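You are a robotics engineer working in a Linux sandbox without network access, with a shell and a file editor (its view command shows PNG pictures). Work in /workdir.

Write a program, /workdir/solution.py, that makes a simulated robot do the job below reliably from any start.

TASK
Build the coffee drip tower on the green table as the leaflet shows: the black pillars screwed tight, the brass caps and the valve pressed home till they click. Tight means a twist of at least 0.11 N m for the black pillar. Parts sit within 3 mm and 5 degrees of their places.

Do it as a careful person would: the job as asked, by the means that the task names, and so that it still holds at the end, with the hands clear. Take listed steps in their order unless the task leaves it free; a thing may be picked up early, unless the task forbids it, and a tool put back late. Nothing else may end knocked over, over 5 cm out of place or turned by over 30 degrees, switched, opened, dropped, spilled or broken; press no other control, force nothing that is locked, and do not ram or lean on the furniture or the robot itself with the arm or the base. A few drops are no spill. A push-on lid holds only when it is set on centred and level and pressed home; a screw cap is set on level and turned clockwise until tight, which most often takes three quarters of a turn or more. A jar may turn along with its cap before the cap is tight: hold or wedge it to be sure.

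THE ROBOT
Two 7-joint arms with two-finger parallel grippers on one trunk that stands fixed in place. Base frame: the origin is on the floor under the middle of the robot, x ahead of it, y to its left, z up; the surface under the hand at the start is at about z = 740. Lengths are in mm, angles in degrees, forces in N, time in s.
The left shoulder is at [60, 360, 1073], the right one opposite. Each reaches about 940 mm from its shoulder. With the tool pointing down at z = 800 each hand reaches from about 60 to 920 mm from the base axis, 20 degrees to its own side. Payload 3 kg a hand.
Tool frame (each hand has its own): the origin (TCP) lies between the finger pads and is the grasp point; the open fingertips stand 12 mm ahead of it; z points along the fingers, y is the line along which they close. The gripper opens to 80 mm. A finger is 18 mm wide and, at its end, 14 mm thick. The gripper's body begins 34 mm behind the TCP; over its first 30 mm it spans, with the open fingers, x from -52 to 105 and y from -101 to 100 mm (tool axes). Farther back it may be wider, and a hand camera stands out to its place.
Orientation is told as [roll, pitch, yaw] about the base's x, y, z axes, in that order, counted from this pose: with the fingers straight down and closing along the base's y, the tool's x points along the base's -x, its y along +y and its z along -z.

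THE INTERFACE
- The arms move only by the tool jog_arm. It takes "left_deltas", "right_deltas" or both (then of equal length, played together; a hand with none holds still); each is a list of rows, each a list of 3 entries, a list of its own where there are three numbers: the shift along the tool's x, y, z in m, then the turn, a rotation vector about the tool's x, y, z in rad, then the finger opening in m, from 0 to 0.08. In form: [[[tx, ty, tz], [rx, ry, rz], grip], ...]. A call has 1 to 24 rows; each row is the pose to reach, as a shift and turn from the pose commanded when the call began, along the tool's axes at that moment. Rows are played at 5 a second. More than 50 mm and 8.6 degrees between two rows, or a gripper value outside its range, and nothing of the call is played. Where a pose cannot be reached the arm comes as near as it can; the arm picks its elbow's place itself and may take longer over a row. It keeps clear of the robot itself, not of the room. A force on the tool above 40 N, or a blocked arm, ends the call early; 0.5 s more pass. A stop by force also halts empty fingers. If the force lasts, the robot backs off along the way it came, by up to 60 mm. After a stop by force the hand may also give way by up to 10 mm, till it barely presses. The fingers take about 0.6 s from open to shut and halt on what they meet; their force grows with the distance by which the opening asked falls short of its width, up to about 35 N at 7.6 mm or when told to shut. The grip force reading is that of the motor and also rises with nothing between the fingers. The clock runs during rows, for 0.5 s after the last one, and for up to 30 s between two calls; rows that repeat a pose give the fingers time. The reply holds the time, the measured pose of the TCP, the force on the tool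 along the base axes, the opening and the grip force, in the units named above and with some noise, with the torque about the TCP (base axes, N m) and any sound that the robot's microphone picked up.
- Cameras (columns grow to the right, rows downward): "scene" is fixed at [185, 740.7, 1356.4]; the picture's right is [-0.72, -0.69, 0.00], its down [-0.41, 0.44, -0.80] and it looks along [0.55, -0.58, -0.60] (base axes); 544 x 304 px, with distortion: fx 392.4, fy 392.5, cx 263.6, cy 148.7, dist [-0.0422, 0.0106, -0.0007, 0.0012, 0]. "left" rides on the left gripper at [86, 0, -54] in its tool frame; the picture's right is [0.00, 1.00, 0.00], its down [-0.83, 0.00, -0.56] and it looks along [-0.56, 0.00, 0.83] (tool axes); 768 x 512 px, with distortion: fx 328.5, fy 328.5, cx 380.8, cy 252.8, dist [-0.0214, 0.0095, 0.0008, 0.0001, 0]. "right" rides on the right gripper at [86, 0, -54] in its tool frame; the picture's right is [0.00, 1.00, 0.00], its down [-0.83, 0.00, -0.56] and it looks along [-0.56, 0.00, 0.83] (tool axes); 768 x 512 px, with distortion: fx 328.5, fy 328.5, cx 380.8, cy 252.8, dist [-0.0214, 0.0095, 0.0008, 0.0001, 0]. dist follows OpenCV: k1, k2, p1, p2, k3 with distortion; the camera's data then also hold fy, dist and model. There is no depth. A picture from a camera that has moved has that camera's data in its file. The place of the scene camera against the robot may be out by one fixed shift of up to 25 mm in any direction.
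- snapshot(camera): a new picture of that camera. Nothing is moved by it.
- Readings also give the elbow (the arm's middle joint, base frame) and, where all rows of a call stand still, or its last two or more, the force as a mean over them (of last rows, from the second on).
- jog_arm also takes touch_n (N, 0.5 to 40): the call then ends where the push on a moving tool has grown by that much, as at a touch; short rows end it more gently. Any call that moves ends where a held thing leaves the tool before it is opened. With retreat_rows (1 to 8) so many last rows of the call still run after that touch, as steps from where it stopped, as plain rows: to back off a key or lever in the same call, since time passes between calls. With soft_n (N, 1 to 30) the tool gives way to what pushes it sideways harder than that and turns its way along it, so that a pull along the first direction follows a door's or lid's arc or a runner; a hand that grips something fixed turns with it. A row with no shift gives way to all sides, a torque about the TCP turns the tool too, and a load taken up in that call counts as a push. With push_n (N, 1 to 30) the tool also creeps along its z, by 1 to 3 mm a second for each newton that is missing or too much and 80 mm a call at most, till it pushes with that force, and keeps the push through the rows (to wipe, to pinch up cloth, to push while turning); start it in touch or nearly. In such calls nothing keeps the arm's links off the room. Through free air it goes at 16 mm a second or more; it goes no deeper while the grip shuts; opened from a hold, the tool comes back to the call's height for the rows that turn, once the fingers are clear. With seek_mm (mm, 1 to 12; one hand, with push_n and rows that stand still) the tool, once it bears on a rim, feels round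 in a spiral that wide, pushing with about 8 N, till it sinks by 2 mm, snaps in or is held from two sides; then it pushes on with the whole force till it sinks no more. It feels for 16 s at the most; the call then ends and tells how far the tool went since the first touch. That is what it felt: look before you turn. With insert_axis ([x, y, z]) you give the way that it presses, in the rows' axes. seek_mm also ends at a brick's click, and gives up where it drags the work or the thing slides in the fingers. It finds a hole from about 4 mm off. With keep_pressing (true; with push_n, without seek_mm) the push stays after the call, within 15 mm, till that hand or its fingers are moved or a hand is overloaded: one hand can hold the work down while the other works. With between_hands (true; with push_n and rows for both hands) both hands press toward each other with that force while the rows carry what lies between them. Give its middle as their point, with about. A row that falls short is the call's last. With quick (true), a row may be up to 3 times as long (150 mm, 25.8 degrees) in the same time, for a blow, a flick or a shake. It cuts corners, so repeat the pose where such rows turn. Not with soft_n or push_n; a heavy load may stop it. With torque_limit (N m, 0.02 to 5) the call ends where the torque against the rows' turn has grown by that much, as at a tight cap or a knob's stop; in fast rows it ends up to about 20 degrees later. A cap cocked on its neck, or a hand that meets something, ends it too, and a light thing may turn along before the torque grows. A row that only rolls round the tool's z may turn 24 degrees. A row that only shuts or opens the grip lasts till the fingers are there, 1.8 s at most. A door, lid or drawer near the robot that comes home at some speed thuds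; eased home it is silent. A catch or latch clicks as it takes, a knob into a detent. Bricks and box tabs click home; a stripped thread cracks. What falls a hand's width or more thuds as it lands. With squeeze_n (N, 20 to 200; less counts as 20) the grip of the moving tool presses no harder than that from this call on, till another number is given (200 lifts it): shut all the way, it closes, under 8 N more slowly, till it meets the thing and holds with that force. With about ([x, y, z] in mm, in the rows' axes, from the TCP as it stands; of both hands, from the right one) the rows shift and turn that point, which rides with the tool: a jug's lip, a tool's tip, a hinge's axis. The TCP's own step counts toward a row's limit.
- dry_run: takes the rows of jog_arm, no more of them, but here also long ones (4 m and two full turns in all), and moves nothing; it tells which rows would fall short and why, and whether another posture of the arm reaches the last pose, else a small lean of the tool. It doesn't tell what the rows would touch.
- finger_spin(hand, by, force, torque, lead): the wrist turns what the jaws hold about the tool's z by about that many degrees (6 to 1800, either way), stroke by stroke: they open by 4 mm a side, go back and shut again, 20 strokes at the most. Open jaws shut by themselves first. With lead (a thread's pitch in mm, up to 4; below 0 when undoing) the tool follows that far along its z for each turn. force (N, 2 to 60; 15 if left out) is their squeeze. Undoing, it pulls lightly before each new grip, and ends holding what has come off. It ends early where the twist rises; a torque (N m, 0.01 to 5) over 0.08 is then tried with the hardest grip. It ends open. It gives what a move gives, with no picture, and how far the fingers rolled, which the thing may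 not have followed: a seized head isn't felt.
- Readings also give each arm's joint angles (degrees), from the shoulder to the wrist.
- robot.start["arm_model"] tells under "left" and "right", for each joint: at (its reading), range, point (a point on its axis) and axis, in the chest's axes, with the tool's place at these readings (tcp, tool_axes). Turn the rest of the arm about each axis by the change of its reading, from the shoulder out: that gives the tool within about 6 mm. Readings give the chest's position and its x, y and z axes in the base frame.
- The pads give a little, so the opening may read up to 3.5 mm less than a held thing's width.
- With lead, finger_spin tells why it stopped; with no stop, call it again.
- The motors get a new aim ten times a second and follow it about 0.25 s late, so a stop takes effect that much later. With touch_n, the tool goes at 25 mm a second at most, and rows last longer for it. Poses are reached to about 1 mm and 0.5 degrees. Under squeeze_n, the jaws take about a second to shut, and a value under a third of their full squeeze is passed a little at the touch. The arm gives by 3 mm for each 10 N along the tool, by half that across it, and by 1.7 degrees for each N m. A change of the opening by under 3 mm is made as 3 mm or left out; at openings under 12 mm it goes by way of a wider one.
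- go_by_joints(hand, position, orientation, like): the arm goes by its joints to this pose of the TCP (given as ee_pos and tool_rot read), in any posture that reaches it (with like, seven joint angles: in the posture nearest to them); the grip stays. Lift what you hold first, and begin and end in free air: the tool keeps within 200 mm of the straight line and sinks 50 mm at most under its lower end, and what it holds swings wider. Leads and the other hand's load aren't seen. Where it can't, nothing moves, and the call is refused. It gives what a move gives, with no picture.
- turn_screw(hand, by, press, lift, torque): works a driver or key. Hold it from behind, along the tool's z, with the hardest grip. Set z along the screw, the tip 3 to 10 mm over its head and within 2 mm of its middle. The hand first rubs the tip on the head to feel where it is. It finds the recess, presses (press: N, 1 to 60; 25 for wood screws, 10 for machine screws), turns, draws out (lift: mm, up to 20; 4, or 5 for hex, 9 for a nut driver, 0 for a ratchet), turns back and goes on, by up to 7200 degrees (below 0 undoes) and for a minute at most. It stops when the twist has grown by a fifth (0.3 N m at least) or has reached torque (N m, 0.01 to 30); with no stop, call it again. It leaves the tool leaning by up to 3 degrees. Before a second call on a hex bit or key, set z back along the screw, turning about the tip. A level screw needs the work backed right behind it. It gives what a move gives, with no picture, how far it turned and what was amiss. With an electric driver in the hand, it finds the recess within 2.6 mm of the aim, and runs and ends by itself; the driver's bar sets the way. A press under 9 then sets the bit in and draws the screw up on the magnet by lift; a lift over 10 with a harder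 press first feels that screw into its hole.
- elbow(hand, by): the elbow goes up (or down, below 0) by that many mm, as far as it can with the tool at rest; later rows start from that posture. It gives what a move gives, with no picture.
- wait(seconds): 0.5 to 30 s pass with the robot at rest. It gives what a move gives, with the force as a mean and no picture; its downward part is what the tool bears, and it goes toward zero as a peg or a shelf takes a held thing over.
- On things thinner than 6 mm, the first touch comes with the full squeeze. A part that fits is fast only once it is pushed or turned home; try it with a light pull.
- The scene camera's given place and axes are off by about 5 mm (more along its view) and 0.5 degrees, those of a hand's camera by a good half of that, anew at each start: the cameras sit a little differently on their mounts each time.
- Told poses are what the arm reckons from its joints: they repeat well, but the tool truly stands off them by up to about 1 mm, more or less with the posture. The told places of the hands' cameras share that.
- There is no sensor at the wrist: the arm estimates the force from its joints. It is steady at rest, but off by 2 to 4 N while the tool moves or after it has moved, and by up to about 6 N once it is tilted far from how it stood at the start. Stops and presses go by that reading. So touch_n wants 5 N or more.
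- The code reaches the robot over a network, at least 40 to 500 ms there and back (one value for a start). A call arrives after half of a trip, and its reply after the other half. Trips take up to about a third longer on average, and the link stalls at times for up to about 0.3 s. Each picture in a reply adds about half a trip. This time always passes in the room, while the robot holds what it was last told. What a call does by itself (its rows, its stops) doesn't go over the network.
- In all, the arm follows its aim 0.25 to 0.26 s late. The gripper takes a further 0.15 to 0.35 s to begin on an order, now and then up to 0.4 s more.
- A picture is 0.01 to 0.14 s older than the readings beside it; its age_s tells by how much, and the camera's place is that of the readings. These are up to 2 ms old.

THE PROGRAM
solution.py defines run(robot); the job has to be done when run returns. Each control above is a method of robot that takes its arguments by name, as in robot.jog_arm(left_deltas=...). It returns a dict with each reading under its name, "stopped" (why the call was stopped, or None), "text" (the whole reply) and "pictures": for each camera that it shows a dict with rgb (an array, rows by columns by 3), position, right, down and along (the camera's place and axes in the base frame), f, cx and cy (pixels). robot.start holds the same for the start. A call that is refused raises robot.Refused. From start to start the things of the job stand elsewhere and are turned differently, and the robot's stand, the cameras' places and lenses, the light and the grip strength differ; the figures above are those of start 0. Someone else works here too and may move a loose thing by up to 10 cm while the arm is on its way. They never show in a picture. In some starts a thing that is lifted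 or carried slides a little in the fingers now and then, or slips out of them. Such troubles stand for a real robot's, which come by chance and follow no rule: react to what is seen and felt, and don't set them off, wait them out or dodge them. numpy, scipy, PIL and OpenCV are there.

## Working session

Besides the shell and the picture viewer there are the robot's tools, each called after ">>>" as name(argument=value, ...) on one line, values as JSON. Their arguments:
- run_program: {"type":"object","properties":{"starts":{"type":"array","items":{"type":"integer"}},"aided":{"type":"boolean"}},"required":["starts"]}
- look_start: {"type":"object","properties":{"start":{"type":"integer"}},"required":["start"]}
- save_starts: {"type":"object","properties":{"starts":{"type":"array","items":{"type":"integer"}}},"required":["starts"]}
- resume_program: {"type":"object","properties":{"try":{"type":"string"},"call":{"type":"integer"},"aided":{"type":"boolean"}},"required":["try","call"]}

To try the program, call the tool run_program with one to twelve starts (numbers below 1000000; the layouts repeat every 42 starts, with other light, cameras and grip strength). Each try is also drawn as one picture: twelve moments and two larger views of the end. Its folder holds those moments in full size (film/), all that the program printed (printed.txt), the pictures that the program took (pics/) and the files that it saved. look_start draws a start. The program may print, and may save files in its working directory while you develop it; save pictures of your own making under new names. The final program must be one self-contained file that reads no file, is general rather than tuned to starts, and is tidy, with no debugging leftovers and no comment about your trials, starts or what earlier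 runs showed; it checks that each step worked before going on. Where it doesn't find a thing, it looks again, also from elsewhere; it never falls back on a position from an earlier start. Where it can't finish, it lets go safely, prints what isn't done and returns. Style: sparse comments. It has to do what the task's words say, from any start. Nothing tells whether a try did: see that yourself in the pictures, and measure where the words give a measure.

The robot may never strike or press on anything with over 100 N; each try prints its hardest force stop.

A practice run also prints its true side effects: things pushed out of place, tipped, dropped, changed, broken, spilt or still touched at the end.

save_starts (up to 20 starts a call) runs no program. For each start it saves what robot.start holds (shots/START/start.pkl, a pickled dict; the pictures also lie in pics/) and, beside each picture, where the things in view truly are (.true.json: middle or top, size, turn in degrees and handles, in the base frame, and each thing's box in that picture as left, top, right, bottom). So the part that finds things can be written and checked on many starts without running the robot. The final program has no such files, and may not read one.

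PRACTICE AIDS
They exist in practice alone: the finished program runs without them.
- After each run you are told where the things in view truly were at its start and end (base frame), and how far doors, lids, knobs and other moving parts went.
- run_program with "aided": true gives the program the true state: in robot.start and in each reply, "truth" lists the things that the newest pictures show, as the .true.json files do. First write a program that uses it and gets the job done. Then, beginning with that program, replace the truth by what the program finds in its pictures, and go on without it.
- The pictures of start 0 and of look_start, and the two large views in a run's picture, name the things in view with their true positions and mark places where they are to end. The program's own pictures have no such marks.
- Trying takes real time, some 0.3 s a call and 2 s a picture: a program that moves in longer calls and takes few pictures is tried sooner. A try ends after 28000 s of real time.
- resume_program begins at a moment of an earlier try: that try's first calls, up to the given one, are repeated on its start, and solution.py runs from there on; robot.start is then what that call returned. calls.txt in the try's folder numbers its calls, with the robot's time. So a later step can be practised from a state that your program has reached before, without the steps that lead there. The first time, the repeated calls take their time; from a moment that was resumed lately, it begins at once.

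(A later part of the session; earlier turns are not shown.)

```bash
cd /workdir && cat src/50_job*
```

```text
# ---------------------------------------------------------------- the job

REST = {"left": Pose([320, 230, 1120], tool(0)), "right": Pose([320, -230, 1120], tool(0))}
NUDGES = ((0, 0), (-1.2, 0), (1.2, 0), (0, 0), (0, 1.1), (0, -1.1), (-2.4, 0), (2.4, 0), (-1.2, 1.1), (1.2, -1.1), (-1.2, -1.1), (1.2, 1.1))


class Job(Bench):
    def __init__(self, robot):
        super().__init__()
        state = dict(robot.start)
        self.arms = {name: Arm(robot, name, state) for name in HANDS}
        self.lost_near = None

    def screen(self, arm, near, without=None):
        return screen_round(self.things(without) + arm.load, near)

    def built(self):
        return outline_of(step for step in self.steps if step.placed)

    def travel(self, arm, goal):
        """Takes the arm there, once the other one has made way."""
        for other in self.arms.values():
            if other is not arm and goal not in (PARK[arm.name], REST[arm.name]) and dist(other.pose.p, PARK[other.name].p) > 30:
                self.travel(other, PARK[other.name])
        room = self.room(self.things())
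        for _ in range(3):
            way = route(room, arm, goal, 22) or route(room, arm, goal, 11)
            if arm.contorted or way is None and route(room, arm, PARK[arm.name], 11) is None:
                self.untangle(arm)
                way = route(room, arm, goal, 22) or route(room, arm, goal, 11)
            if way is None:
                raise Trouble(f"no clear way for the {arm.name} arm")
            stopped = arm.move(*way)
            self.check_grip(arm)
            if not stopped and dist(arm.pose.p, goal.p) < 6 and twist(arm.pose, goal) < 3:
                return arm.raise_elbow()
            if stopped not in (None, SHORT) or dist(arm.pose.p, goal.p) < 30:
                break
            self.failed += [(arm.name, station) for station in way[:-1]]
        raise Trouble(f"the {arm.name} arm did not get there: {stopped or SHORT}")

    def untangle(self, arm):
        """Gets the arm out of an awkward posture: straight up, and then by its joints to above its parking place."""
        arm.lift(max(1180 - arm.pose.p[2], 1), shift=10, touch_n=12)
        if arm.pose.p[2] > max(pose.p[2] + kind.height for kind, pose in self.things()) + 70 + 110 * bool(arm.part):
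            arm.call("go_by_joints", hand=arm.name, position=(PARK[arm.name].p + Z * 80).tolist(), orientation=[0, 0, 0],
                     like=[0, -15, 0, 135, 0, 60, 0])

    def approach(self, arm, pose, rise, back=Z):
        """Goes to that far back from the pose; a pose that can't be got to is not planned again."""
        held = arm.part
        try:
            self.travel(arm, pose.shifted(back * rise))
        except Trouble:
            if arm.part is held:
                self.failed.append((arm.name, pose))
            raise

    def look_from(self, arm, poses):
        """Views from these poses, or from as near to them as there is room and reach for."""
        views, room, arm.opening = [], self.room(self.things()), 80
        for pose in poses:
            options = (within_reach(arm.name, pose.shifted(Z * up)) for up in (0, 50, 100, 150, 200))
            for option in (o for o in options if clearance(room, arm, o) > 25):
                with contextlib.suppress(Trouble):
                    self.travel(arm, option)
                views.append(arm.look())
                break
        return views

    # ------------------------------------------------------------ looking for things

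    def overview(self, arm):
        side, centre = SIDE[arm.name], self.base.p * [1, 1, 0]
        spots = ((-150, 300, -18), (30, 290, -8), (40, 70, -12), (-150, 70, -18))
        return self.look_from(arm, [Pose(centre + [x, side * y, 1030], tool(0, lean)) for x, y, lean in spots])

    def close_ups(self, arm, p, height):
        yaws = [bearing(p - SHOULDER[arm.name]) + SIDE[arm.name] * a for a in (75, 0, -85)]
        return self.look_from(arm, [Pose(p * [1, 1, 0] - heading(yaw) * 35 + Z * height, tool(yaw)) for yaw in yaws])

    def survey(self, pictures):
        """Finds the base, calibrates both hand cameras on it, and finds the parts."""
        views = [View(pictures[hand], arm.gap, arm.fix) for hand, arm in self.arms.items()]
        base, score = find_base(views, (650, 50), 450)
        for arm, (x, y) in itertools.product(self.arms.values(), ((450, 200), (600, 0))):
            if score < 0.55:
                views += self.look_from(arm, [Pose([x, y * SIDE[arm.name], 1080], tool(0, -10))])
                base, score = find_base(views, (650, 50), 450)
        if score < 0.4:
            raise Trouble("the base was not found")
        self.base, views = base, []
        for arm in self.arms.values():
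            wide = self.overview(arm)
            close = self.close_ups(arm, self.base.p, 915)
            arm.fix, self.base = calibrate(close + wide[2:], self.base)
            for view in wide:
                view.correct(arm.fix)
            views += wide + close
        self.table = Table(views, self.base.p)
        complete = self.take_stock(views, self.base.p, 560, False)
        self.map_clutter(views)
        if not complete:
            complete = any(self.take_stock(*search, False) for search in self.searches())
            self.map_clutter(views)
        if complete:
            self.first_views, self.first_places = views, [(part.kind, part.middle) for part in self.loose]

    def searches(self):
        """Sets of views, with the middle and reach of what they cover: round the loss, overall, then piece by piece."""
        def round_about(p):
            arm = min(self.arms.values(), key=lambda a: dist(SHOULDER[a.name], p) + 0.3 * dist(a.pose.p, p))
            return self.close_ups(arm, p, 930), p, 190

        if self.lost_near is not None:
            yield round_about(self.lost_near)
        yield [view for arm in self.arms.values() for view in self.overview(arm)], self.base.p, 560
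        for x, y in ((120, 0), (-150, 0), (0, 200), (0, -200), (150, 300), (150, -300), (-170, 300), (-170, -300)):
            yield round_about(self.base.p + [x, y, 0])

    def refresh(self, views):
        """Finds the tower again, and forgets the parts that are no longer where they were."""
        if sum(view.sees(view.project(self.base(girdle(60, 22)))).mean() for view in views) >= 1.5:
            base, score = follow(views, self.built(), self.base, screen_round(self.things(), self.base.p))
            if score < 0.4:
                base, _ = find_base(views, self.base.p, 130, self.built(), self.base.yaw)
                moved = [(step.kind, base @ step.seat) for step in self.steps if step.placed and base]
                base, score = follow(views, self.built(), base, Screen(moved)) if base else (None, 0)
            self.base = base if score >= 0.4 else self.base
        for part in list(self.loose):
            hidden, (colour, marks, _) = screen_round(self.things(part), part.middle), LOOKS[part.kind]
            near = [view for view in views if dist(view.cam.p, part.middle) < 380]
            if votes(near, part.pose(marks), colour, hidden)[1].mean() >= 2 and likeness(near, part, hidden) < 0.12:
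                self.loose.remove(part)

    def find_in_seat(self, views, step):
        """Looks for a missing part in or just above this step's place."""
        kind, seat = step.kind, self.base @ step.seat
        hidden = screen_round([thing for thing in self.things() if (kind, thing[0]) != (FILTER, GLASS)], seat.p, kind)
        part = find_askew(views, kind, seat, hidden)
        if match(views, kind.plain, part.pose, hidden=hidden)[0] > 0.45 and likeness(views, part, hidden) > 0.2:
            offset = part.pose.p - seat.p
            step.placed = math.hypot(*offset[:2]) < 3 and offset[2] < (3 if step.fast else 9) and angle_between(part.pose.axis, Z) < 5
            if not step.placed:
                self.loose.append(Part(kind, tilted(part.middle, part.pose.axis, kind) if part.lying else part.pose))

    def seek(self, step):
        """Looks for the missing parts until they are found or it has looked everywhere."""
        for views, middle, reach in self.searches():
            self.refresh(views)
            if self.missing(step.kind) and not step.placed and dist(middle[:2], self.base.p[:2]) < 120:
                self.find_in_seat(views, step)
            if self.take_stock(views, middle, reach, True):
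                break
        self.lost_near = None

    def lose(self, part, near):
        if part in self.loose:
            self.loose.remove(part)
        self.lost_near = near

    # ------------------------------------------------------------ taking and placing

    def take(self, arm, part, hold):
        kind, width = part.kind, span(part.kind, hold)
        arm.opening = min(width + kind.slack, 80)
        planned, room = part.pose @ hold.inv(), self.room(self.things(part))
        _, back = way_in(room, arm.name, part, planned, arm.opening)
        self.misses.append(part.middle)
        self.approach(arm, planned, 60, back)
        view, hidden = arm.look(), self.screen(arm, part.pose.p, part)
        half, pitch = (180, 10) if kind is CAP and 45 < part.tilt < 140 else (12, 2) if part.tilt > 8 else (kind.period / 2, 3)
        part.pose, score = locate([view], part.outline, part.pose, 9, np.arange(-half, half + 1, pitch), hidden=hidden)
        grasp, likely = part.pose @ hold.inv(), likeness([view], part, hidden)
        if likely < 0.33 and score < (0.4 if kind is GLASS else 0.6) or \
                kind is CAP and likeness([view], other_way(view, part, hidden), hidden) > likely + 0.1:
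            self.lose(part, part.middle)
            raise Trouble(f"the {kind.name} is not where it was")
        if awkwardness(room, arm.name, grasp, arm.opening, 60, back) == math.inf and \
                (dist(grasp.p, planned.p) > 2.5 or twist(grasp, planned) > 6):
            raise Trouble(f"the {kind.name} has moved")
        if arm.move(grasp.shifted(back * 35)) or arm.move(grasp, shift=5, touch_n=9) or dist(arm.pose.p, grasp.p) > 3:
            self.failed.append((arm.name, grasp))
            arm.move(grasp.shifted(back * 60))
            raise Trouble(f"the fingers did not get to the {kind.name}")
        arm.grip(0)
        if not gripped(kind, hold, arm.gap) or arm.gap > width + 3:
            arm.grip(width + kind.slack)
            arm.move(grasp.shifted(back * 60))
            self.lose(part, part.middle)
            raise Trouble(f"the fingers missed the {kind.name}")
        self.loose.remove(part)
        self.misses = [p for p in self.misses if dist(p, part.middle) > 50]
        arm.part, arm.hold = part, centred(kind, arm.pose.inv() @ part.pose, hold)
        out = way_out(room, arm) if part.lying else Z * 60
        arm.move(arm.pose.shifted(out / 3), shift=6)
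        arm.move(arm.pose.shifted(out * 2 / 3), shift=12 if part.lying else 40)
        self.check_grip(arm)

    def shove(self, part):
        self.misses = []
        hand, start, end = self.shoving(part)
        arm = self.arms[hand]
        arm.opening = 0
        self.approach(arm, start, 50)
        if arm.move(start, shift=4, touch_n=8):
            self.failed.append((hand, start))
        else:
            arm.move(end, shift=2.5, touch_n=10)
            arm.move(arm.pose.shifted(unit(start.p - end.p) * 4))
        arm.lift(60, shift=10)
        self.lose(part, part.middle + (end.p - start.p) * 0.7)

    def check_grip(self, arm):
        if arm.part and not gripped(arm.part.kind, arm.hold, arm.gap):
            part, arm.part, arm.hold = arm.part, None, None
            self.lose(part, arm.pose.p)
            raise Trouble(f"the {part.kind.name} slipped out")

    def check_hold(self, arm, view):
        """Measures how the part sits in the fingers."""
        self.check_grip(arm)
        hold, score = fit_hold(view, arm.part, arm.hold)
        if score > 0.3:
            arm.hold = hold

    def check_tower(self, arm, view, step):
        """Finds the tower again and gives the step's place."""
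        hidden, sidelong = self.screen(arm, self.base.p), view.cam.R[2, 2] > -0.3
        base, score = sight_sidelong(view, self.built(), self.base, hidden) if sidelong else follow([view], self.built(), self.base, hidden)
        if score < 0.33:
            self.lost_near = self.base.p
            raise Trouble("the tower is not where it was")
        if not sidelong:
            self.base = base
        found = refine([view], outline_of(step.guides), lambda x: base @ upright([x[0], x[1], 0], x[2]),
                       (0.4, 0.4, 0.15 if step.kind is RING else 1e-3), hidden, (2.5, 1.5, 1.5))
        return found @ step.seat

    def insert(self, arm, step, end):
        """Lowers the held part into its place, turned as in end."""
        kind, spin = step.kind, upright(np.zeros(3), round((end.yaw - self.base.yaw) / 5) * 5)
        planned = end @ arm.hold.inv()
        self.approach(arm, planned, step.rise)
        for ahead, aside in NUDGES:
            view = arm.look()
            self.check_hold(arm, view)
            goal = self.check_tower(arm, view, step) @ spin @ arm.hold.inv()
            goal = goal.shifted(np.cross(Z, goal.R[:, 1]) * -ahead + goal.R[:, 1] * aside)
            if twist(goal, planned) > 12 + abs(wrap(end.yaw - (self.base @ spin).yaw)):
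                raise Trouble(f"the {kind.name} has tipped in the fingers")
            arm.move(Pose([*goal.p[:2], arm.pose.p[2]], goal.R))
            self.check_grip(arm)
            touched = arm.move(goal.shifted(Z * (step.entry + 4)), shift=5, touch_n=8) or \
                arm.move(goal.shifted(Z * -10), shift=1.3, touch_n=6)
            short = arm.pose.p[2] - goal.p[2]
            if not gripped(kind, arm.hold, arm.gap):
                arm.grip(kind.width + kind.leave)
                self.let_go(arm, step.rise - short)
                self.lost_near = self.base.p
                raise Trouble(f"the {kind.name} slipped out")
            if touched and short < {BLACK: 6.5, CAP: 6, VALVE: 7}.get(kind, 3):
                return
            arm.lift(step.rise - short, shift=10)
        self.failed.append((arm.name, planned))
        raise Trouble(f"the {kind.name} does not go into its place")

    def let_go(self, arm, rise):
        arm.grip(max(arm.gap + 3, span(arm.part.kind, arm.hold) + arm.part.kind.leave))
        arm.part = arm.hold = None
        arm.lift(25, shift=8)
        arm.lift(max(rise - 25, 10))

    def set_down(self, arm, end):
        part = arm.part
        self.approach(arm, end @ arm.hold.inv(), 50)
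        if end.axis[2] > 0.7:
            self.check_hold(arm, arm.look())
        goal = end @ arm.hold.inv()
        arm.move(goal.shifted(Z * 40))
        touched = arm.move(goal.shifted(Z * 5), shift=5, touch_n=8) or arm.move(goal.shifted(Z * -26), shift=1.3, touch_n=6)
        self.check_grip(arm)
        short = arm.pose.p[2] - goal.p[2]
        if not touched or short > 9:
            self.failed.append((arm.name, goal))
            arm.move(goal.shifted(Z * 55), shift=10)
            raise Trouble(f"the {part.kind.name} did not come down on the table")
        self.let_go(arm, 55)
        if short < -6:
            return self.lose(part, end.p)
        if dist(end.p, part.pose.p) > 1:
            part = Part(part.kind, upright([*end.p[:2], TABLE], end.yaw) if end.axis[2] > 0.7 else end)
        self.loose.append(part)

    def put_away(self, arm):
        """Sets the held part down on a free spot, or where it came from."""
        part, room = arm.part, self.room(self.things())
        ends = [upright(spot, yaw) @ part.at_origin for spot in self.free_spots(room, part) for yaw in range(0, 360, 30)]
        cost, end = easiest(room, arm.name, ends + alike(part.pose, 360 if part.lying else 60), arm.hold, span(part.kind, arm.hold) + 8, 50)
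        if cost == math.inf:
            raise Trouble(f"no place to put the {part.kind.name} down")
        self.set_down(arm, end)

    # ------------------------------------------------------------ making fast

    def screw(self, arm):
        """Turns the pillar between the fingers till the twist is well above what is asked."""
        for angle in (1000, 460, 60, 60, 300):
            if "torque asked" in arm.call("finger_spin", hand=arm.name, by=angle, force=25, torque=0.14, lead=1.0)["text"]:
                arm.call("finger_spin", hand=arm.name, by=14, force=25, torque=0.25, lead=1.0)
                return True
        return False

    def press(self, arm, forces):
        """Presses straight down with one force after the other till it clicks."""
        for force in forces:
            if not arm.clicked:
                arm.lift(-36, shift=1.5, touch_n=force)

    def fasten(self, step):
        """Goes back to a part that sits in its place, to screw it tight or to press it home with shut fingers."""
        kind, seat = step.kind, self.base @ step.seat
        hold, gap = (hold_on(BLACK, 0), 36) if kind is BLACK else (Pose(Z * (kind.height + 14), DOWN).inv(), 0)
        room = self.room([(other, pose) for other, pose in self.things() if dist(pose.p, seat.p) > 1])
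        cost, pose, arm = min(((*easiest(room, name, alike(seat, 0), hold, gap, 50), arm) for name, arm in self.arms.items()), key=first)
        if cost == math.inf:
            raise Trouble(f"no way to get at the {kind.name}")
        arm.opening, arm.clicked = gap, False
        self.approach(arm, pose @ hold.inv(), 50)
        blocked = arm.lift(-50 if kind is BLACK else -62, shift=3, touch_n=7)
        if kind is BLACK:
            step.fast = not blocked and self.screw(arm)
        else:
            self.press(arm, (28, 35))
        arm.opening = arm.gap
        arm.lift(55, shift=10)
        step.fast |= arm.clicked and kind is not BLACK
        self.check_seat(arm, step)
        if not step.fast:
            raise Trouble(f"the {kind.name} is not fast")

    def check_seat(self, arm, step):
        """Makes sure that the part is seen in its place; also follows the tower."""
        view, kind = arm.look(), step.kind
        if view.tool.axis[2] < -0.8:
            base, score = follow([view], self.built(), self.base, screen_round(self.things(), self.base.p))
            self.base = base if score > 0.4 else self.base
        seat = self.base @ step.seat
        others = [(other, pose) for other, pose in self.things() if dist(pose.p, seat.p) > 1 and (kind, other) != (FILTER, GLASS)]
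        seat = seat if step.fast else seat.shifted(Z * 2.5)
        pose, score = locate([view], BLACK.plain if kind is BLACK else kind.outline, seat, 6, hidden=screen_round(others, seat.p))
        step.placed = score > 0.4 and np.linalg.norm(np.cross(pose.p - seat.p, unit(seat.p - view.cam.p))) < 4
        if not step.placed:
            self.lost_near = seat.p
            raise Trouble(f"the {kind.name} is not seen in its place")

    def bring(self, step):
        """Makes one transfer toward this step."""
        transfer, final = self.plan(step)
        arm, transfer.part.pose = self.arms[transfer.hand], transfer.start
        self.take(arm, transfer.part, transfer.hold)
        if not final:
            return self.set_down(arm, transfer.end)
        arm.clicked = False
        self.insert(arm, step, transfer.end)
        if step.kind is BLACK:
            if math.hypot(*arm.hold.inv().p[:2]) > 1.2 or angle_between(arm.hold.axis, -Z) > 1.5:
                pillar = arm.pose @ arm.hold
                arm.grip(34)
                arm.move(upright(pillar.p, pillar.yaw) @ transfer.hold.inv(), shift=2)
            step.fast = self.screw(arm)
        elif step.kind is CAP:
            self.press(arm, (30,))
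        self.let_go(arm, {CARAFE: 130, CAP: 40}.get(step.kind, 55))
        step.placed, step.fast = True, step.fast or arm.clicked and step.kind is not BLACK
        self.check_seat(arm, step)

    def advance(self, step):
        for arm in self.arms.values():
            self.check_grip(arm)
            if arm.part:
                self.put_away(arm)
        if self.lost_near is not None or not step.placed and not any(part.kind is step.kind for part in self.loose):
            self.seek(step)
        if self.stubborn():
            self.shove(self.stubborn())
        elif not step.placed:
            self.bring(step)
        elif not step.fast:
            self.fasten(step)

    def do(self, step):
        """Keeps at a step through setbacks; a part that only won't click doesn't hold up the rest."""
        setbacks = []
        for _ in range(60):
            if step.done or step.placed and step.kind is not BLACK and sum(setbacks) > 2:
                return
            try:
                self.advance(step)
            except Trouble as trouble:
                print(f"Setback: {trouble}.")
                setbacks.append(step.placed)
                if len(setbacks) > 20:
                    break
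        raise Trouble(f"gave up on the {step.kind.name}")

    def wind_up(self):
        """Sets down whatever is held and takes the hands clear."""
        for arm in self.arms.values():
            for _ in range(3):
                with contextlib.suppress(Trouble):
                    self.check_grip(arm)
                    if arm.part:
                        self.put_away(arm)
            with contextlib.suppress(Trouble):
                if arm.part:
                    arm.lift(TABLE - arm.pose.p[2], shift=5, touch_n=7)
                    self.let_go(arm, 80)
                self.travel(arm, PARK[arm.name])
        for arm in self.arms.values():
            with contextlib.suppress(Trouble):
                self.travel(arm, REST[arm.name])


def run(robot):
    job = Job(robot)
    try:
        job.survey(robot.start["pictures"])
        for step in job.steps:
            job.do(step)
    except Trouble as trouble:
        print(f"Stopped: {trouble}.")
    job.wind_up()
    undone = [step.kind.name + (" (in place but not fast)" if step.placed else "") for step in job.steps if not step.done]
    print("Not done: " + ", ".join(undone) if undone else "The drip tower is built.")
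```

```bash
cd /workdir && cat src/40_plan.py src/45_bench.py
```

```text
# ---------------------------------------------------------------- planning

def clearance(room, arm, pose):
    """The least gap round the arm, its hand and what it holds."""
    boxes = hand_boxes(max(arm.gap, arm.opening))
    gap = min(heights(pose, boxes).min(), room.gaps(pose, boxes).min(), room.arm_gap(Posture(arm.name, pose)) + 5)
    return min(gap, room.gap_round(arm.part.kind, pose @ arm.hold)) if arm.part else gap


def facing_out(hand, p, spin):
    return tool(bearing(p - SHOULDER[hand]) - SIDE[hand] * spin)


def within_reach(hand, pose):
    """The pose, drawn level toward the middle of the arm's range as far as need be."""
    for _ in range(40):
        posture = Posture(hand, pose)
        if posture.excess < 0 and posture.strain < 3:
            break
        pose = pose.shifted(unit((SHOULDER[hand] + X * 450 - pose.p) * [1, 1, 0]) * 15)
    return pose


def route(room, arm, goal, margin):
    """The shortest way with this margin, from a family of ways over and round things, as a list of stations."""
    hand, start, known = arm.name, arm.pose, {}
    spins = (0, 90) if max(Posture(hand, pose).spin for pose in (start, goal)) > 130 else (0,)
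    ends = [(pose.p, clearance(room, arm, pose) - 1.5, Posture(hand, pose).excess + 1) for pose in (start, goal)]

    def clear(pose):
        return Posture(hand, pose).excess < max([0] + [excess - 0.02 * dist(p, pose.p) for p, _, excess in ends]) and \
            clearance(room, arm, pose) >= min([margin] + [gap + (margin - 10) / 60 * dist(p, pose.p) for p, gap, _ in ends])

    def passable(a, b):
        if (a, b) not in known:
            known[a, b] = all(map(clear, steps_to(a, b, 16, 6)[::-1]))
        return known[a, b]

    def refuges(pose):
        inward = unit((SHOULDER[hand] - pose.p) * [1, 1, 0])
        spots = [(pose.p + Z * up + inward * pull, pull) for up in (0, 50, 110, 180, 270, 370) for pull in (0, 70, 150, 280)]
        found = [Pose(p, pose.R) for p, pull in spots[1:] if pull < 200]
        found += [Pose(p, facing_out(hand, p, spin)) for p, _ in spots[1:] for spin in spins]
        return [pose] + [spot for spot in found if spot.p[2] < 1260 and not room.has_failed(hand, spot) and clear(spot)]

    def effort(a, b):
        return dist(a.p, b.p) + 2.5 * twist(a, b) + 40 * (a is not b)

    ways = sorted(itertools.product(refuges(start), refuges(goal)), key=lambda w: effort(start, w[0]) + effort(*w) + effort(w[1], goal))
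    for a, b in ways:
        if (a is start or passable(start, a)) and (b is goal or passable(b, goal)) and passable(a, b):
            return [a] * (a is not start) + [b] * (b is not goal) + [goal]
    return None


def way_out(room, arm):
    """The shift that best gets a lying part clear, once it is between the fingers."""
    def ease(by):
        poses = [arm.pose.shifted(by * share) for share in np.linspace(0.1, 1, 10)]
        return sum(min(clearance(room, arm, pose), 5) for pose in poses) - 99 * (Posture(arm.name, poses[-1]).excess > 0)

    slanting = [Z * up + heading(way) * 70 for up in (20, 50) for way in range(0, 360, 20)]
    return Z * 60 if ease(Z * 60) > 35 else max([Z * 60] + slanting, key=ease)


def toe(lean):
    """How far the fingertips reach below the TCP."""
    return 12 * math.cos(math.radians(lean)) + 9 * abs(math.sin(math.radians(lean)))


def hold_on(kind, lean, side=0, deeper=0):
    """An upright part's pose in the frame of a tool that holds it; side is for the rings, which are held by their wall."""
    R = tool(30 if kind is BLACK else 0, lean)
    grasp = Pose(Z * (kind.tip - deeper + toe(lean)) - R[:, 2] * [3.5, 3.5, 0], R)
    if kind is RING:
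        grasp = upright(heading(60) * 31.4, 60 + 90 * side) @ grasp
    return grasp.inv()


def hold_lying(part, lean, yaw, along, aside=0, above=0):
    """The same for a part on its side, held that far along it; at yaw 0 the camera looks toward its top."""
    ahead = bearing(part.pose.axis) + yaw
    R, p = tool(ahead, lean), part.pose(Z * along)
    floor = part.floor if part.kind is CAP else max(p[2] - part.kind.width / 2, part.floor)
    p += heading(ahead) * aside - 3.5 * R[:, 2]
    p[2] = max(p[2], floor + 1.2 + above + toe(lean))
    return Pose(p, R).inv() @ part.pose


def fits_hand(kind, hold):
    return Room(hold(kind.skin)).gaps(Pose(np.zeros(3)), hand_boxes(kind.width)[4:]).min() > 4


def span(kind, hold):
    """The part's width between the fingers."""
    askew = min(abs(hold.axis[1]), 1)
    if kind is CAP:
        return 8 + 8 * math.sqrt(1 - askew ** 2) + 12 * askew
    along = hold.inv().p[2]
    return kind.width if kind is not VALVE or along > 80 else 4.2 if along > 20 else 18


def gripped(kind, hold, gap):
    return gap > max(min(kind.width, span(kind, hold)) - 4.5, 1.5)


def centred(kind, found, planned):
    """The hold once the closing fingers have drawn the part between them."""
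    if kind is RING:
        return planned.shifted(Z * (found.p[2] - planned.p[2]))
    return Pose([found.p[0], planned.p[1], found.p[2]], planned.R)


def awkwardness(room, hand, pose, gap, rise, back=Z):
    """The cost of working at pose and of coming there from that far back; infinite where that can't be done."""
    boxes, cost = hand_boxes(gap), 0.0
    above = heights(pose, boxes)
    least, tips = min(40.0, 4 + above[4:].min()), above[:4].min()
    if least < 6.5 or tips < -6 or room.has_failed(hand, pose):
        return math.inf
    for share in np.linspace(0, 1, 2 + int(rise / 25)):
        spot = pose.shifted(back * rise * share)
        posture = Posture(hand, spot)
        if posture.excess > 0:
            return math.inf
        gaps = room.gaps(spot, boxes)
        least = min(least, 1.5 * gaps[:4].min() + 1, gaps[4:].min(), room.arm_gap(posture))
        if least < 2.5:
            return math.inf
        cost = max(cost, posture.strain)
    return cost + 30 / least + 2 * max(-tips, 0)


def way_in(room, hand, part, grasp, gap):
    """The cost of taking a part and the side to come from: from above or, to a lying part, along the fingers."""
    cost = awkwardness(room, hand, grasp, gap, 60)
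    if cost < math.inf or not part.lying:
        return cost, Z
    return awkwardness(room, hand, grasp, gap, 60, -grasp.axis) + 4, -grasp.axis


# ---------------------------------------------------------------- what stands where, and how to move it

class Step:
    """A part's place on the base; it engages over the last entry mm, guided by the parts of these steps."""

    def __init__(self, kind, z, entry, guides, post=None):
        self.kind, self.entry, self.guides = kind, entry, guides
        self.seat = upright([*((0, 0) if post is None else POSTS[post]), z])
        self.rise = {CARAFE: 130, FILTER: 80, VALVE: 90, CAP: 25}.get(kind, entry + 35)
        self.placed, self.fast = kind is BASE, kind not in (BLACK, CAP, VALVE)

    @property
    def done(self):
        return self.placed and self.fast


def leaflet():
    base = Step(BASE, 0, 0, [])
    black = [Step(BLACK, 23, 11, [base], k) for k in range(3)]
    carafe = Step(CARAFE, 23, 6, [base] + black)
    low = Step(RING, 123, 24, black)
    glass = Step(GLASS, 115, 18, [low])
    inside = [Step(FILTER, 119, 9, [glass]), Step(SPREADER, 176, 7, [glass])]
    beech = [Step(BEECH, 133, 14, [low, black[k]], k) for k in range(3)]
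    high = Step(RING, 233, 19, beech)
    caps = [Step(CAP, 243, 9, [beech[k]], k) for k in range(3)]
    tank = Step(TANK, 225, 18, [high])
    valve = Step(VALVE, 216, 12, [tank])
    return [base, *black, carafe, low, glass, *inside, *beech, high, *caps, tank, valve, Step(COVER, 296, 38, [tank, valve])]


def outline_of(steps):
    outline = Outline()
    for step in steps:
        outline.join(BLACK.plain if step.kind is BLACK else step.kind.outline, step.seat)
    return outline


def fitting_holds(part):
    """The holds in which the part can go upright into its place, each with a cost."""
    kind = part.kind
    if part.lying and kind is CAP:
        return [(hold_lying(part, lean, 0, 15), (lean + 40) / 5) for lean in (-40, -34, -28)]
    if part.lying:
        slants = [(hold, cost, angle_between(hold.axis, -Z)) for hold, cost in carrying_holds(part)]
        return [(hold, cost / 2 + slant / 15) for hold, cost, slant in slants
                if slant < (56 if kind is VALVE else 66) and hold.inv().p[2] > kind.height / 2]
    leans = (0,) if kind in (BLACK, FILTER) else (0, 6, 12, -10, 20, -20, 28, -30, -38)
    return [(hold_on(kind, lean, side), (lean / 15) ** 2) for lean in leans for side in ((1, -1) if kind is RING else (0,))]


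def carrying_holds(part):
    """The holds in which the part can be moved on the table."""
    kind, leans = part.kind, (0, 10, -10, 20, -20, 28, -28, 35, -35, 42, -42, 49, -49)
    if part.lying and kind is CAP and abs(part.tilt - 100) < 15:
        return [(hold_lying(part, lean, yaw, 15 if lean <= -28 and yaw == 0 else 10, aside),
                 (lean / 15) ** 2 + (1 + 3 * abs(heading(yaw)[1])) * (yaw % 180 > 0) + abs(aside) / 2)
                for lean in leans for yaw in range(0, 360, 15) for aside in (0, 4, -4)]
    if part.lying:
        places = {VALVE: (105, 60, 42, 27, 11), FILTER: (46,), CARAFE: (58,), GLASS: (54, 44), TANK: (64, 52), CAP: (8,), SPREADER: (12,), COVER: (12,)}
        places = (24,) if part.upturned and kind in (GLASS, TANK) else places.get(kind, (84, 72, 55, 35, 15))
        holds = [(hold_lying(part, lean, yaw, along, above=above), (lean / 25) ** 2 + (places[0] - along) / 20 + above)
                 for lean in leans[5 * part.upturned:] for yaw in (0, 180) for along in places
                 for above in {BLACK: (0, 6), BEECH: (0, 6, 12)}.get(kind, (0,))]
        return [(hold, cost) for hold, cost in holds if fits_hand(kind, hold)]
    deeper = {FILTER: 3, SPREADER: 7, COVER: 7}.get(kind, 0)
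    return [(hold_on(kind, lean, side, deeper), (lean / 15) ** 2) for lean in leans for side in ((1, -1) if kind is RING else (0,))]


def easiest(room, hand, poses, hold, gap, rise):
    back = hold.inv()
    return min(((awkwardness(room, hand, pose @ back, gap, rise), pose) for pose in poses), key=first)


Transfer = collections.namedtuple("Transfer", "cost hand part hold start end")
NO_TRANSFER = Transfer(math.inf, None, None, None, None, None)


def by_cost(transfers):
    return sorted((transfer for transfer in transfers if transfer.cost < math.inf), key=lambda transfer: transfer.cost)


def cheapest(transfers):
    return (by_cost(transfers) + [NO_TRANSFER])[0]


def with_pick(room, part, transfers, spare=0.0):
    """Adds to each transfer how to take the part; keeps those that cost at most spare more than the best."""
    starts = [part.pose] if part.lying and not part.upturned else alike(part.pose, part.kind.period)
    found, least = [], math.inf
    for transfer in by_cost(transfers):
        if transfer.cost < least + spare:
            back, gap = transfer.hold.inv(), span(part.kind, transfer.hold) + part.kind.slack
            cost, start = min(((way_in(room, transfer.hand, part, pose @ back, gap)[0], pose) for pose in starts), key=first)
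            found.append(transfer._replace(cost=transfer.cost + cost, part=part, start=start))
            least = min(least, found[-1].cost)
    return [transfer for transfer in by_cost(found) if transfer.cost <= least + spare]


def with_put(room, transfer, ends, gap, rise):
    cost, end = easiest(room, transfer.hand, ends, transfer.hold, gap, rise)
    return transfer._replace(cost=transfer.cost + cost, end=end)


def either_hand(part, holds):
    return [Transfer(cost, hand, part, hold, None, None) for hand in HANDS for hold, cost in holds]


def picks(room, part, spare=0.0, holds=carrying_holds):
    return with_pick(room, part, either_hand(part, holds(part)), spare)


def toppled(part):
    return part.lying and part.kind not in (CAP, VALVE)


class Bench:
    def __init__(self):
        self.steps = leaflet()
        self.base = self.table = None
        self.loose, self.failed, self.misses = [], [], []
        self.clutter = np.zeros((0, 3))
        self.first_views, self.first_places = [], []

    def tower(self, before=None):
        """The parts of the tower as it is, or as it will be when that step is due."""
        built = [step for step in self.steps if step.placed] if before is None else self.steps[:self.steps.index(before)]
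        return [(step.kind, self.base @ step.seat) for step in built if self.base]

    def things(self, without=None, before=None):
        return self.tower(before) + [(part.kind, part.pose) for part in self.loose if part is not without]

    def room(self, things):
        return Room(np.vstack([self.clutter] + [pose(kind.skin) for kind, pose in things]), self.failed)

    def missing(self, kind):
        return sum(step.kind is kind and not step.placed for step in self.steps) - sum(part.kind is kind for part in self.loose)

    def possible(self, part):
        """Whether a part has room there, and is not some look-alike that has been there all along."""
        things = self.things()
        if pierced(part, self.room(things).points) or any(overlap(part, *thing) for thing in things):
            return False
        return not self.first_views or likeness(self.first_views, part) < 0.28 or \
            any(kind is part.kind and dist(p, part.middle) < 25 for kind, p in self.first_places)

    def take_stock(self, views, middle, reach, dropped):
        """Looks for the missing parts in these views; tells whether all are known now."""
        spots, ledges = self.table.spots(middle, reach, 2.5), None
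        if dropped:
            spots = spots[~self.table.at(self.table.taken, spots)]
            plates = cKDTree(self.clutter).query(spots + Z * 12, distance_upper_bound=11)[0] < 11
            ledges = [spots[plates] + Z * 12, spots[np.linalg.norm(spots - self.base.p, axis=1) < BASE.radius] + Z * 23]
        for kind in LOOKS:
            if self.missing(kind) > 0:
                self.loose += find_parts(views, kind, spots, self.missing(kind), self.things(), self.possible, ledges)
        return not any(self.missing(kind) for kind in LOOKS)

    def map_clutter(self, views):
        rack = find_rack(views, self.loose)
        self.clutter = self.table.clutter(self.things())
        if rack:
            outside = (abs(rack.inv()(self.clutter)[:, :2] - RACK_MIDDLE) > RACK_SIZE / 2 + 20).any(1)
            self.clutter = np.vstack([self.clutter[outside], rack(rack_skin())])

    def free_spots(self, room, part):
        """Bare places near the robot with most room round them."""
        spots = self.table.spots((550, self.base.p[1]), 420, 30)
        spots = spots[(abs(spots[:, 0] - 560) < 165) & self.table.at(self.table.bare, spots) & (self.table.at(self.table.leeway, spots) > 70)]
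        gaps = np.array([np.hypot(*(room.points[:, :2] - p[:2]).T).min() for p in spots])
        merit = 200 + np.minimum(gaps, 120) - 0.1 * np.hypot(*(spots - [520, 0, 0])[:, :2].T) \
            + 0.3 * np.minimum(np.hypot(*(spots - self.base.p)[:, :2].T), 260)
        return peaks(spots, merit * (gaps > 25 + (part.kind.height / 2 if part.lying else part.kind.radius)), 100, 6)

    def ways_in(self, step, part, room):
        kind, ways = step.kind, either_hand(part, fitting_holds(part))
        seats = alike((self.base @ step.seat).shifted(Z * 22 * (kind is FILTER)), 120 if kind is RING else 0)
        return ways if toppled(part) else [with_put(room, way, seats, kind.width + kind.leave, step.rise) for way in ways]

    def direct(self, step, part):
        room = self.room(self.things(part))
        return NO_TRANSFER if toppled(part) else cheapest(with_pick(room, part, self.ways_in(step, part, room)))

    def shifting(self, step, part, holds, rest):
        """A transfer to a spot where the part rests as rest does at the origin, and from where it can be taken on."""
        now, then, kind = self.room(self.things(part)), self.room(self.things(part, step)), part.kind
        taken, model = picks(now, part, 8, holds)[:24], Part(kind, rest, 0)
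        rests = [Part(kind, upright(spot, yaw) @ rest) for spot in self.free_spots(then, model)
                 for yaw in (range(0, 360, 30) if model.lying else (0,))]
        ways = by_cost(self.ways_in(step, model, then))[:30] if taken else []
        best = NO_TRANSFER
        for onward in by_cost(cheapest(with_pick(then, rest, ways)) for rest in rests):
            ends = [onward.part.pose] if model.lying else alike(onward.part.pose, 120 if kind is RING else 0)
            if kind is FILTER and part.lying and not model.lying:
                ends = [end @ Pose(Z * 8, turn(Y * tip)) for end in ends for tip in (26, -26)]
            for transfer in taken:
                if transfer.cost + onward.cost + 1 < best.cost:
                    transfer = transfer._replace(cost=transfer.cost + onward.cost)
                    best = cheapest([best, with_put(now, transfer, ends, span(kind, transfer.hold) + 8, 50)])
        return best

    def staging(self, step, part):
        """A transfer to a better spot on the table; a toppled part is stood up there if it can be."""
        raised = self.shifting(step, part, fitting_holds, upright(np.zeros(3))) if toppled(part) else NO_TRANSFER
        return raised if raised.cost < 30 else cheapest([raised, self.shifting(step, part, carrying_holds, part.at_origin)])

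    def last_step(self, kind):
        return [step for step in self.steps if step.kind is kind][-1]

    def unblocking(self, part):
        """A transfer that clears another loose part out of the way to this one."""
        for way in picks(self.room(self.tower()), part, 3)[:1]:
            grasp, gap = way.start @ way.hold.inv(), span(part.kind, way.hold) + part.kind.slack
            costs = [(awkwardness(Room(other.skin), way.hand, grasp, gap, 60), other) for other in self.loose if other is not part]
            for cost, other in sorted(costs, key=first, reverse=True):
                if cost > min(c for c, _ in costs) + 3:
                    transfer = self.staging(self.last_step(other.kind), other)
                    if transfer.part:
                        return transfer
        return NO_TRANSFER

    def walled_in(self, part, after):
        """Whether the part has to be moved before this step, because the step makes it much harder to take."""
        due = self.last_step(part.kind)
        if self.steps.index(due) <= self.steps.index(after):
            return False
        if part.ease is None:
            part.ease = [cheapest(picks(self.room(self.tower(step)), part)).cost for step in (None, due)]
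        now, later = part.ease
        if later <= now + 3:
            return False
        return cheapest(picks(self.room(self.tower(self.steps[self.steps.index(after) + 1])), part)).cost > now + 2

    def stubborn(self):
        """A low or tipped part that the fingers have failed to take again and again."""
        for part in self.loose:
            if (part.kind.height < 25 or part.tilt > 8) and sum(dist(part.middle, p) < 35 for p in self.misses) >= 3:
                return part
        return None

    def shoving(self, part):
        """The hand, and where its shut fingers begin and end, to push the part toward open table."""
        room, others, skin = self.room(self.things()), self.room(self.things(part)), part.skin - part.middle
        obstacles, options = cKDTree(others.points), []
        for way in range(0, 360, 15):
            ahead = heading(way)
            gaps = [min(obstacles.query(part.skin + ahead * s)[0].min(), 25) for s in (10, 20, 30)]
            if min(gaps) < 3 or self.table.at(self.table.leeway, part.middle + ahead * 60) < 40:
                continue
            behind = part.middle + ahead * ((skin[abs(skin @ np.cross(Z, ahead)) < 14] @ ahead).min() - 17)
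            for hand, yaw, lean in itertools.product(HANDS, (0, 180), (0, 25, -25)):
                for up in np.arange(-3, skin[:, 2].max() - 4, 2):
                    start = Pose(behind + Z * (up + toe(lean)), tool(way + yaw, lean))
                    cost = awkwardness(room, hand, start, 0, 50) + awkwardness(others, hand, start.shifted(ahead * 38), 0, 50)
                    if cost < math.inf:
                        options.append((cost / 4 + abs(lean) / 5 - sum(gaps) / 3, hand, start, start.shifted(ahead * 38)))
                        break
        if not options:
            raise Trouble(f"no way to shift the {part.kind.name}")
        return min(options, key=first)[1:]

    def aside(self, step, part):
        transfer = self.staging(step, part)
        return transfer if transfer.part else self.unblocking(part)

    def plan(self, step):
        """The next transfer toward this step, and whether it ends in the step's place."""
        for part in sorted(self.loose, key=toppled, reverse=True):
            if toppled(part) or part.kind is CAP and part.floor > TABLE + 5 or self.walled_in(part, step):
                transfer = self.aside(step if part.kind is step.kind else self.last_step(part.kind), part)
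                if transfer.part:
                    return transfer, False
        parts = [part for part in self.loose if part.kind is step.kind]
        direct = cheapest(self.direct(step, part) for part in parts)
        staged = cheapest(self.staging(step, part) for part in parts) if direct.cost > 14 else NO_TRANSFER
        if direct.cost < staged.cost + 3:
            return direct, True
        for transfer in itertools.chain([staged], map(self.unblocking, parts)):
            if transfer.part:
                return transfer, False
        self.misses += [part.middle for part in parts] * 3
        raise Trouble("no way to take and place the " + step.kind.name)
```

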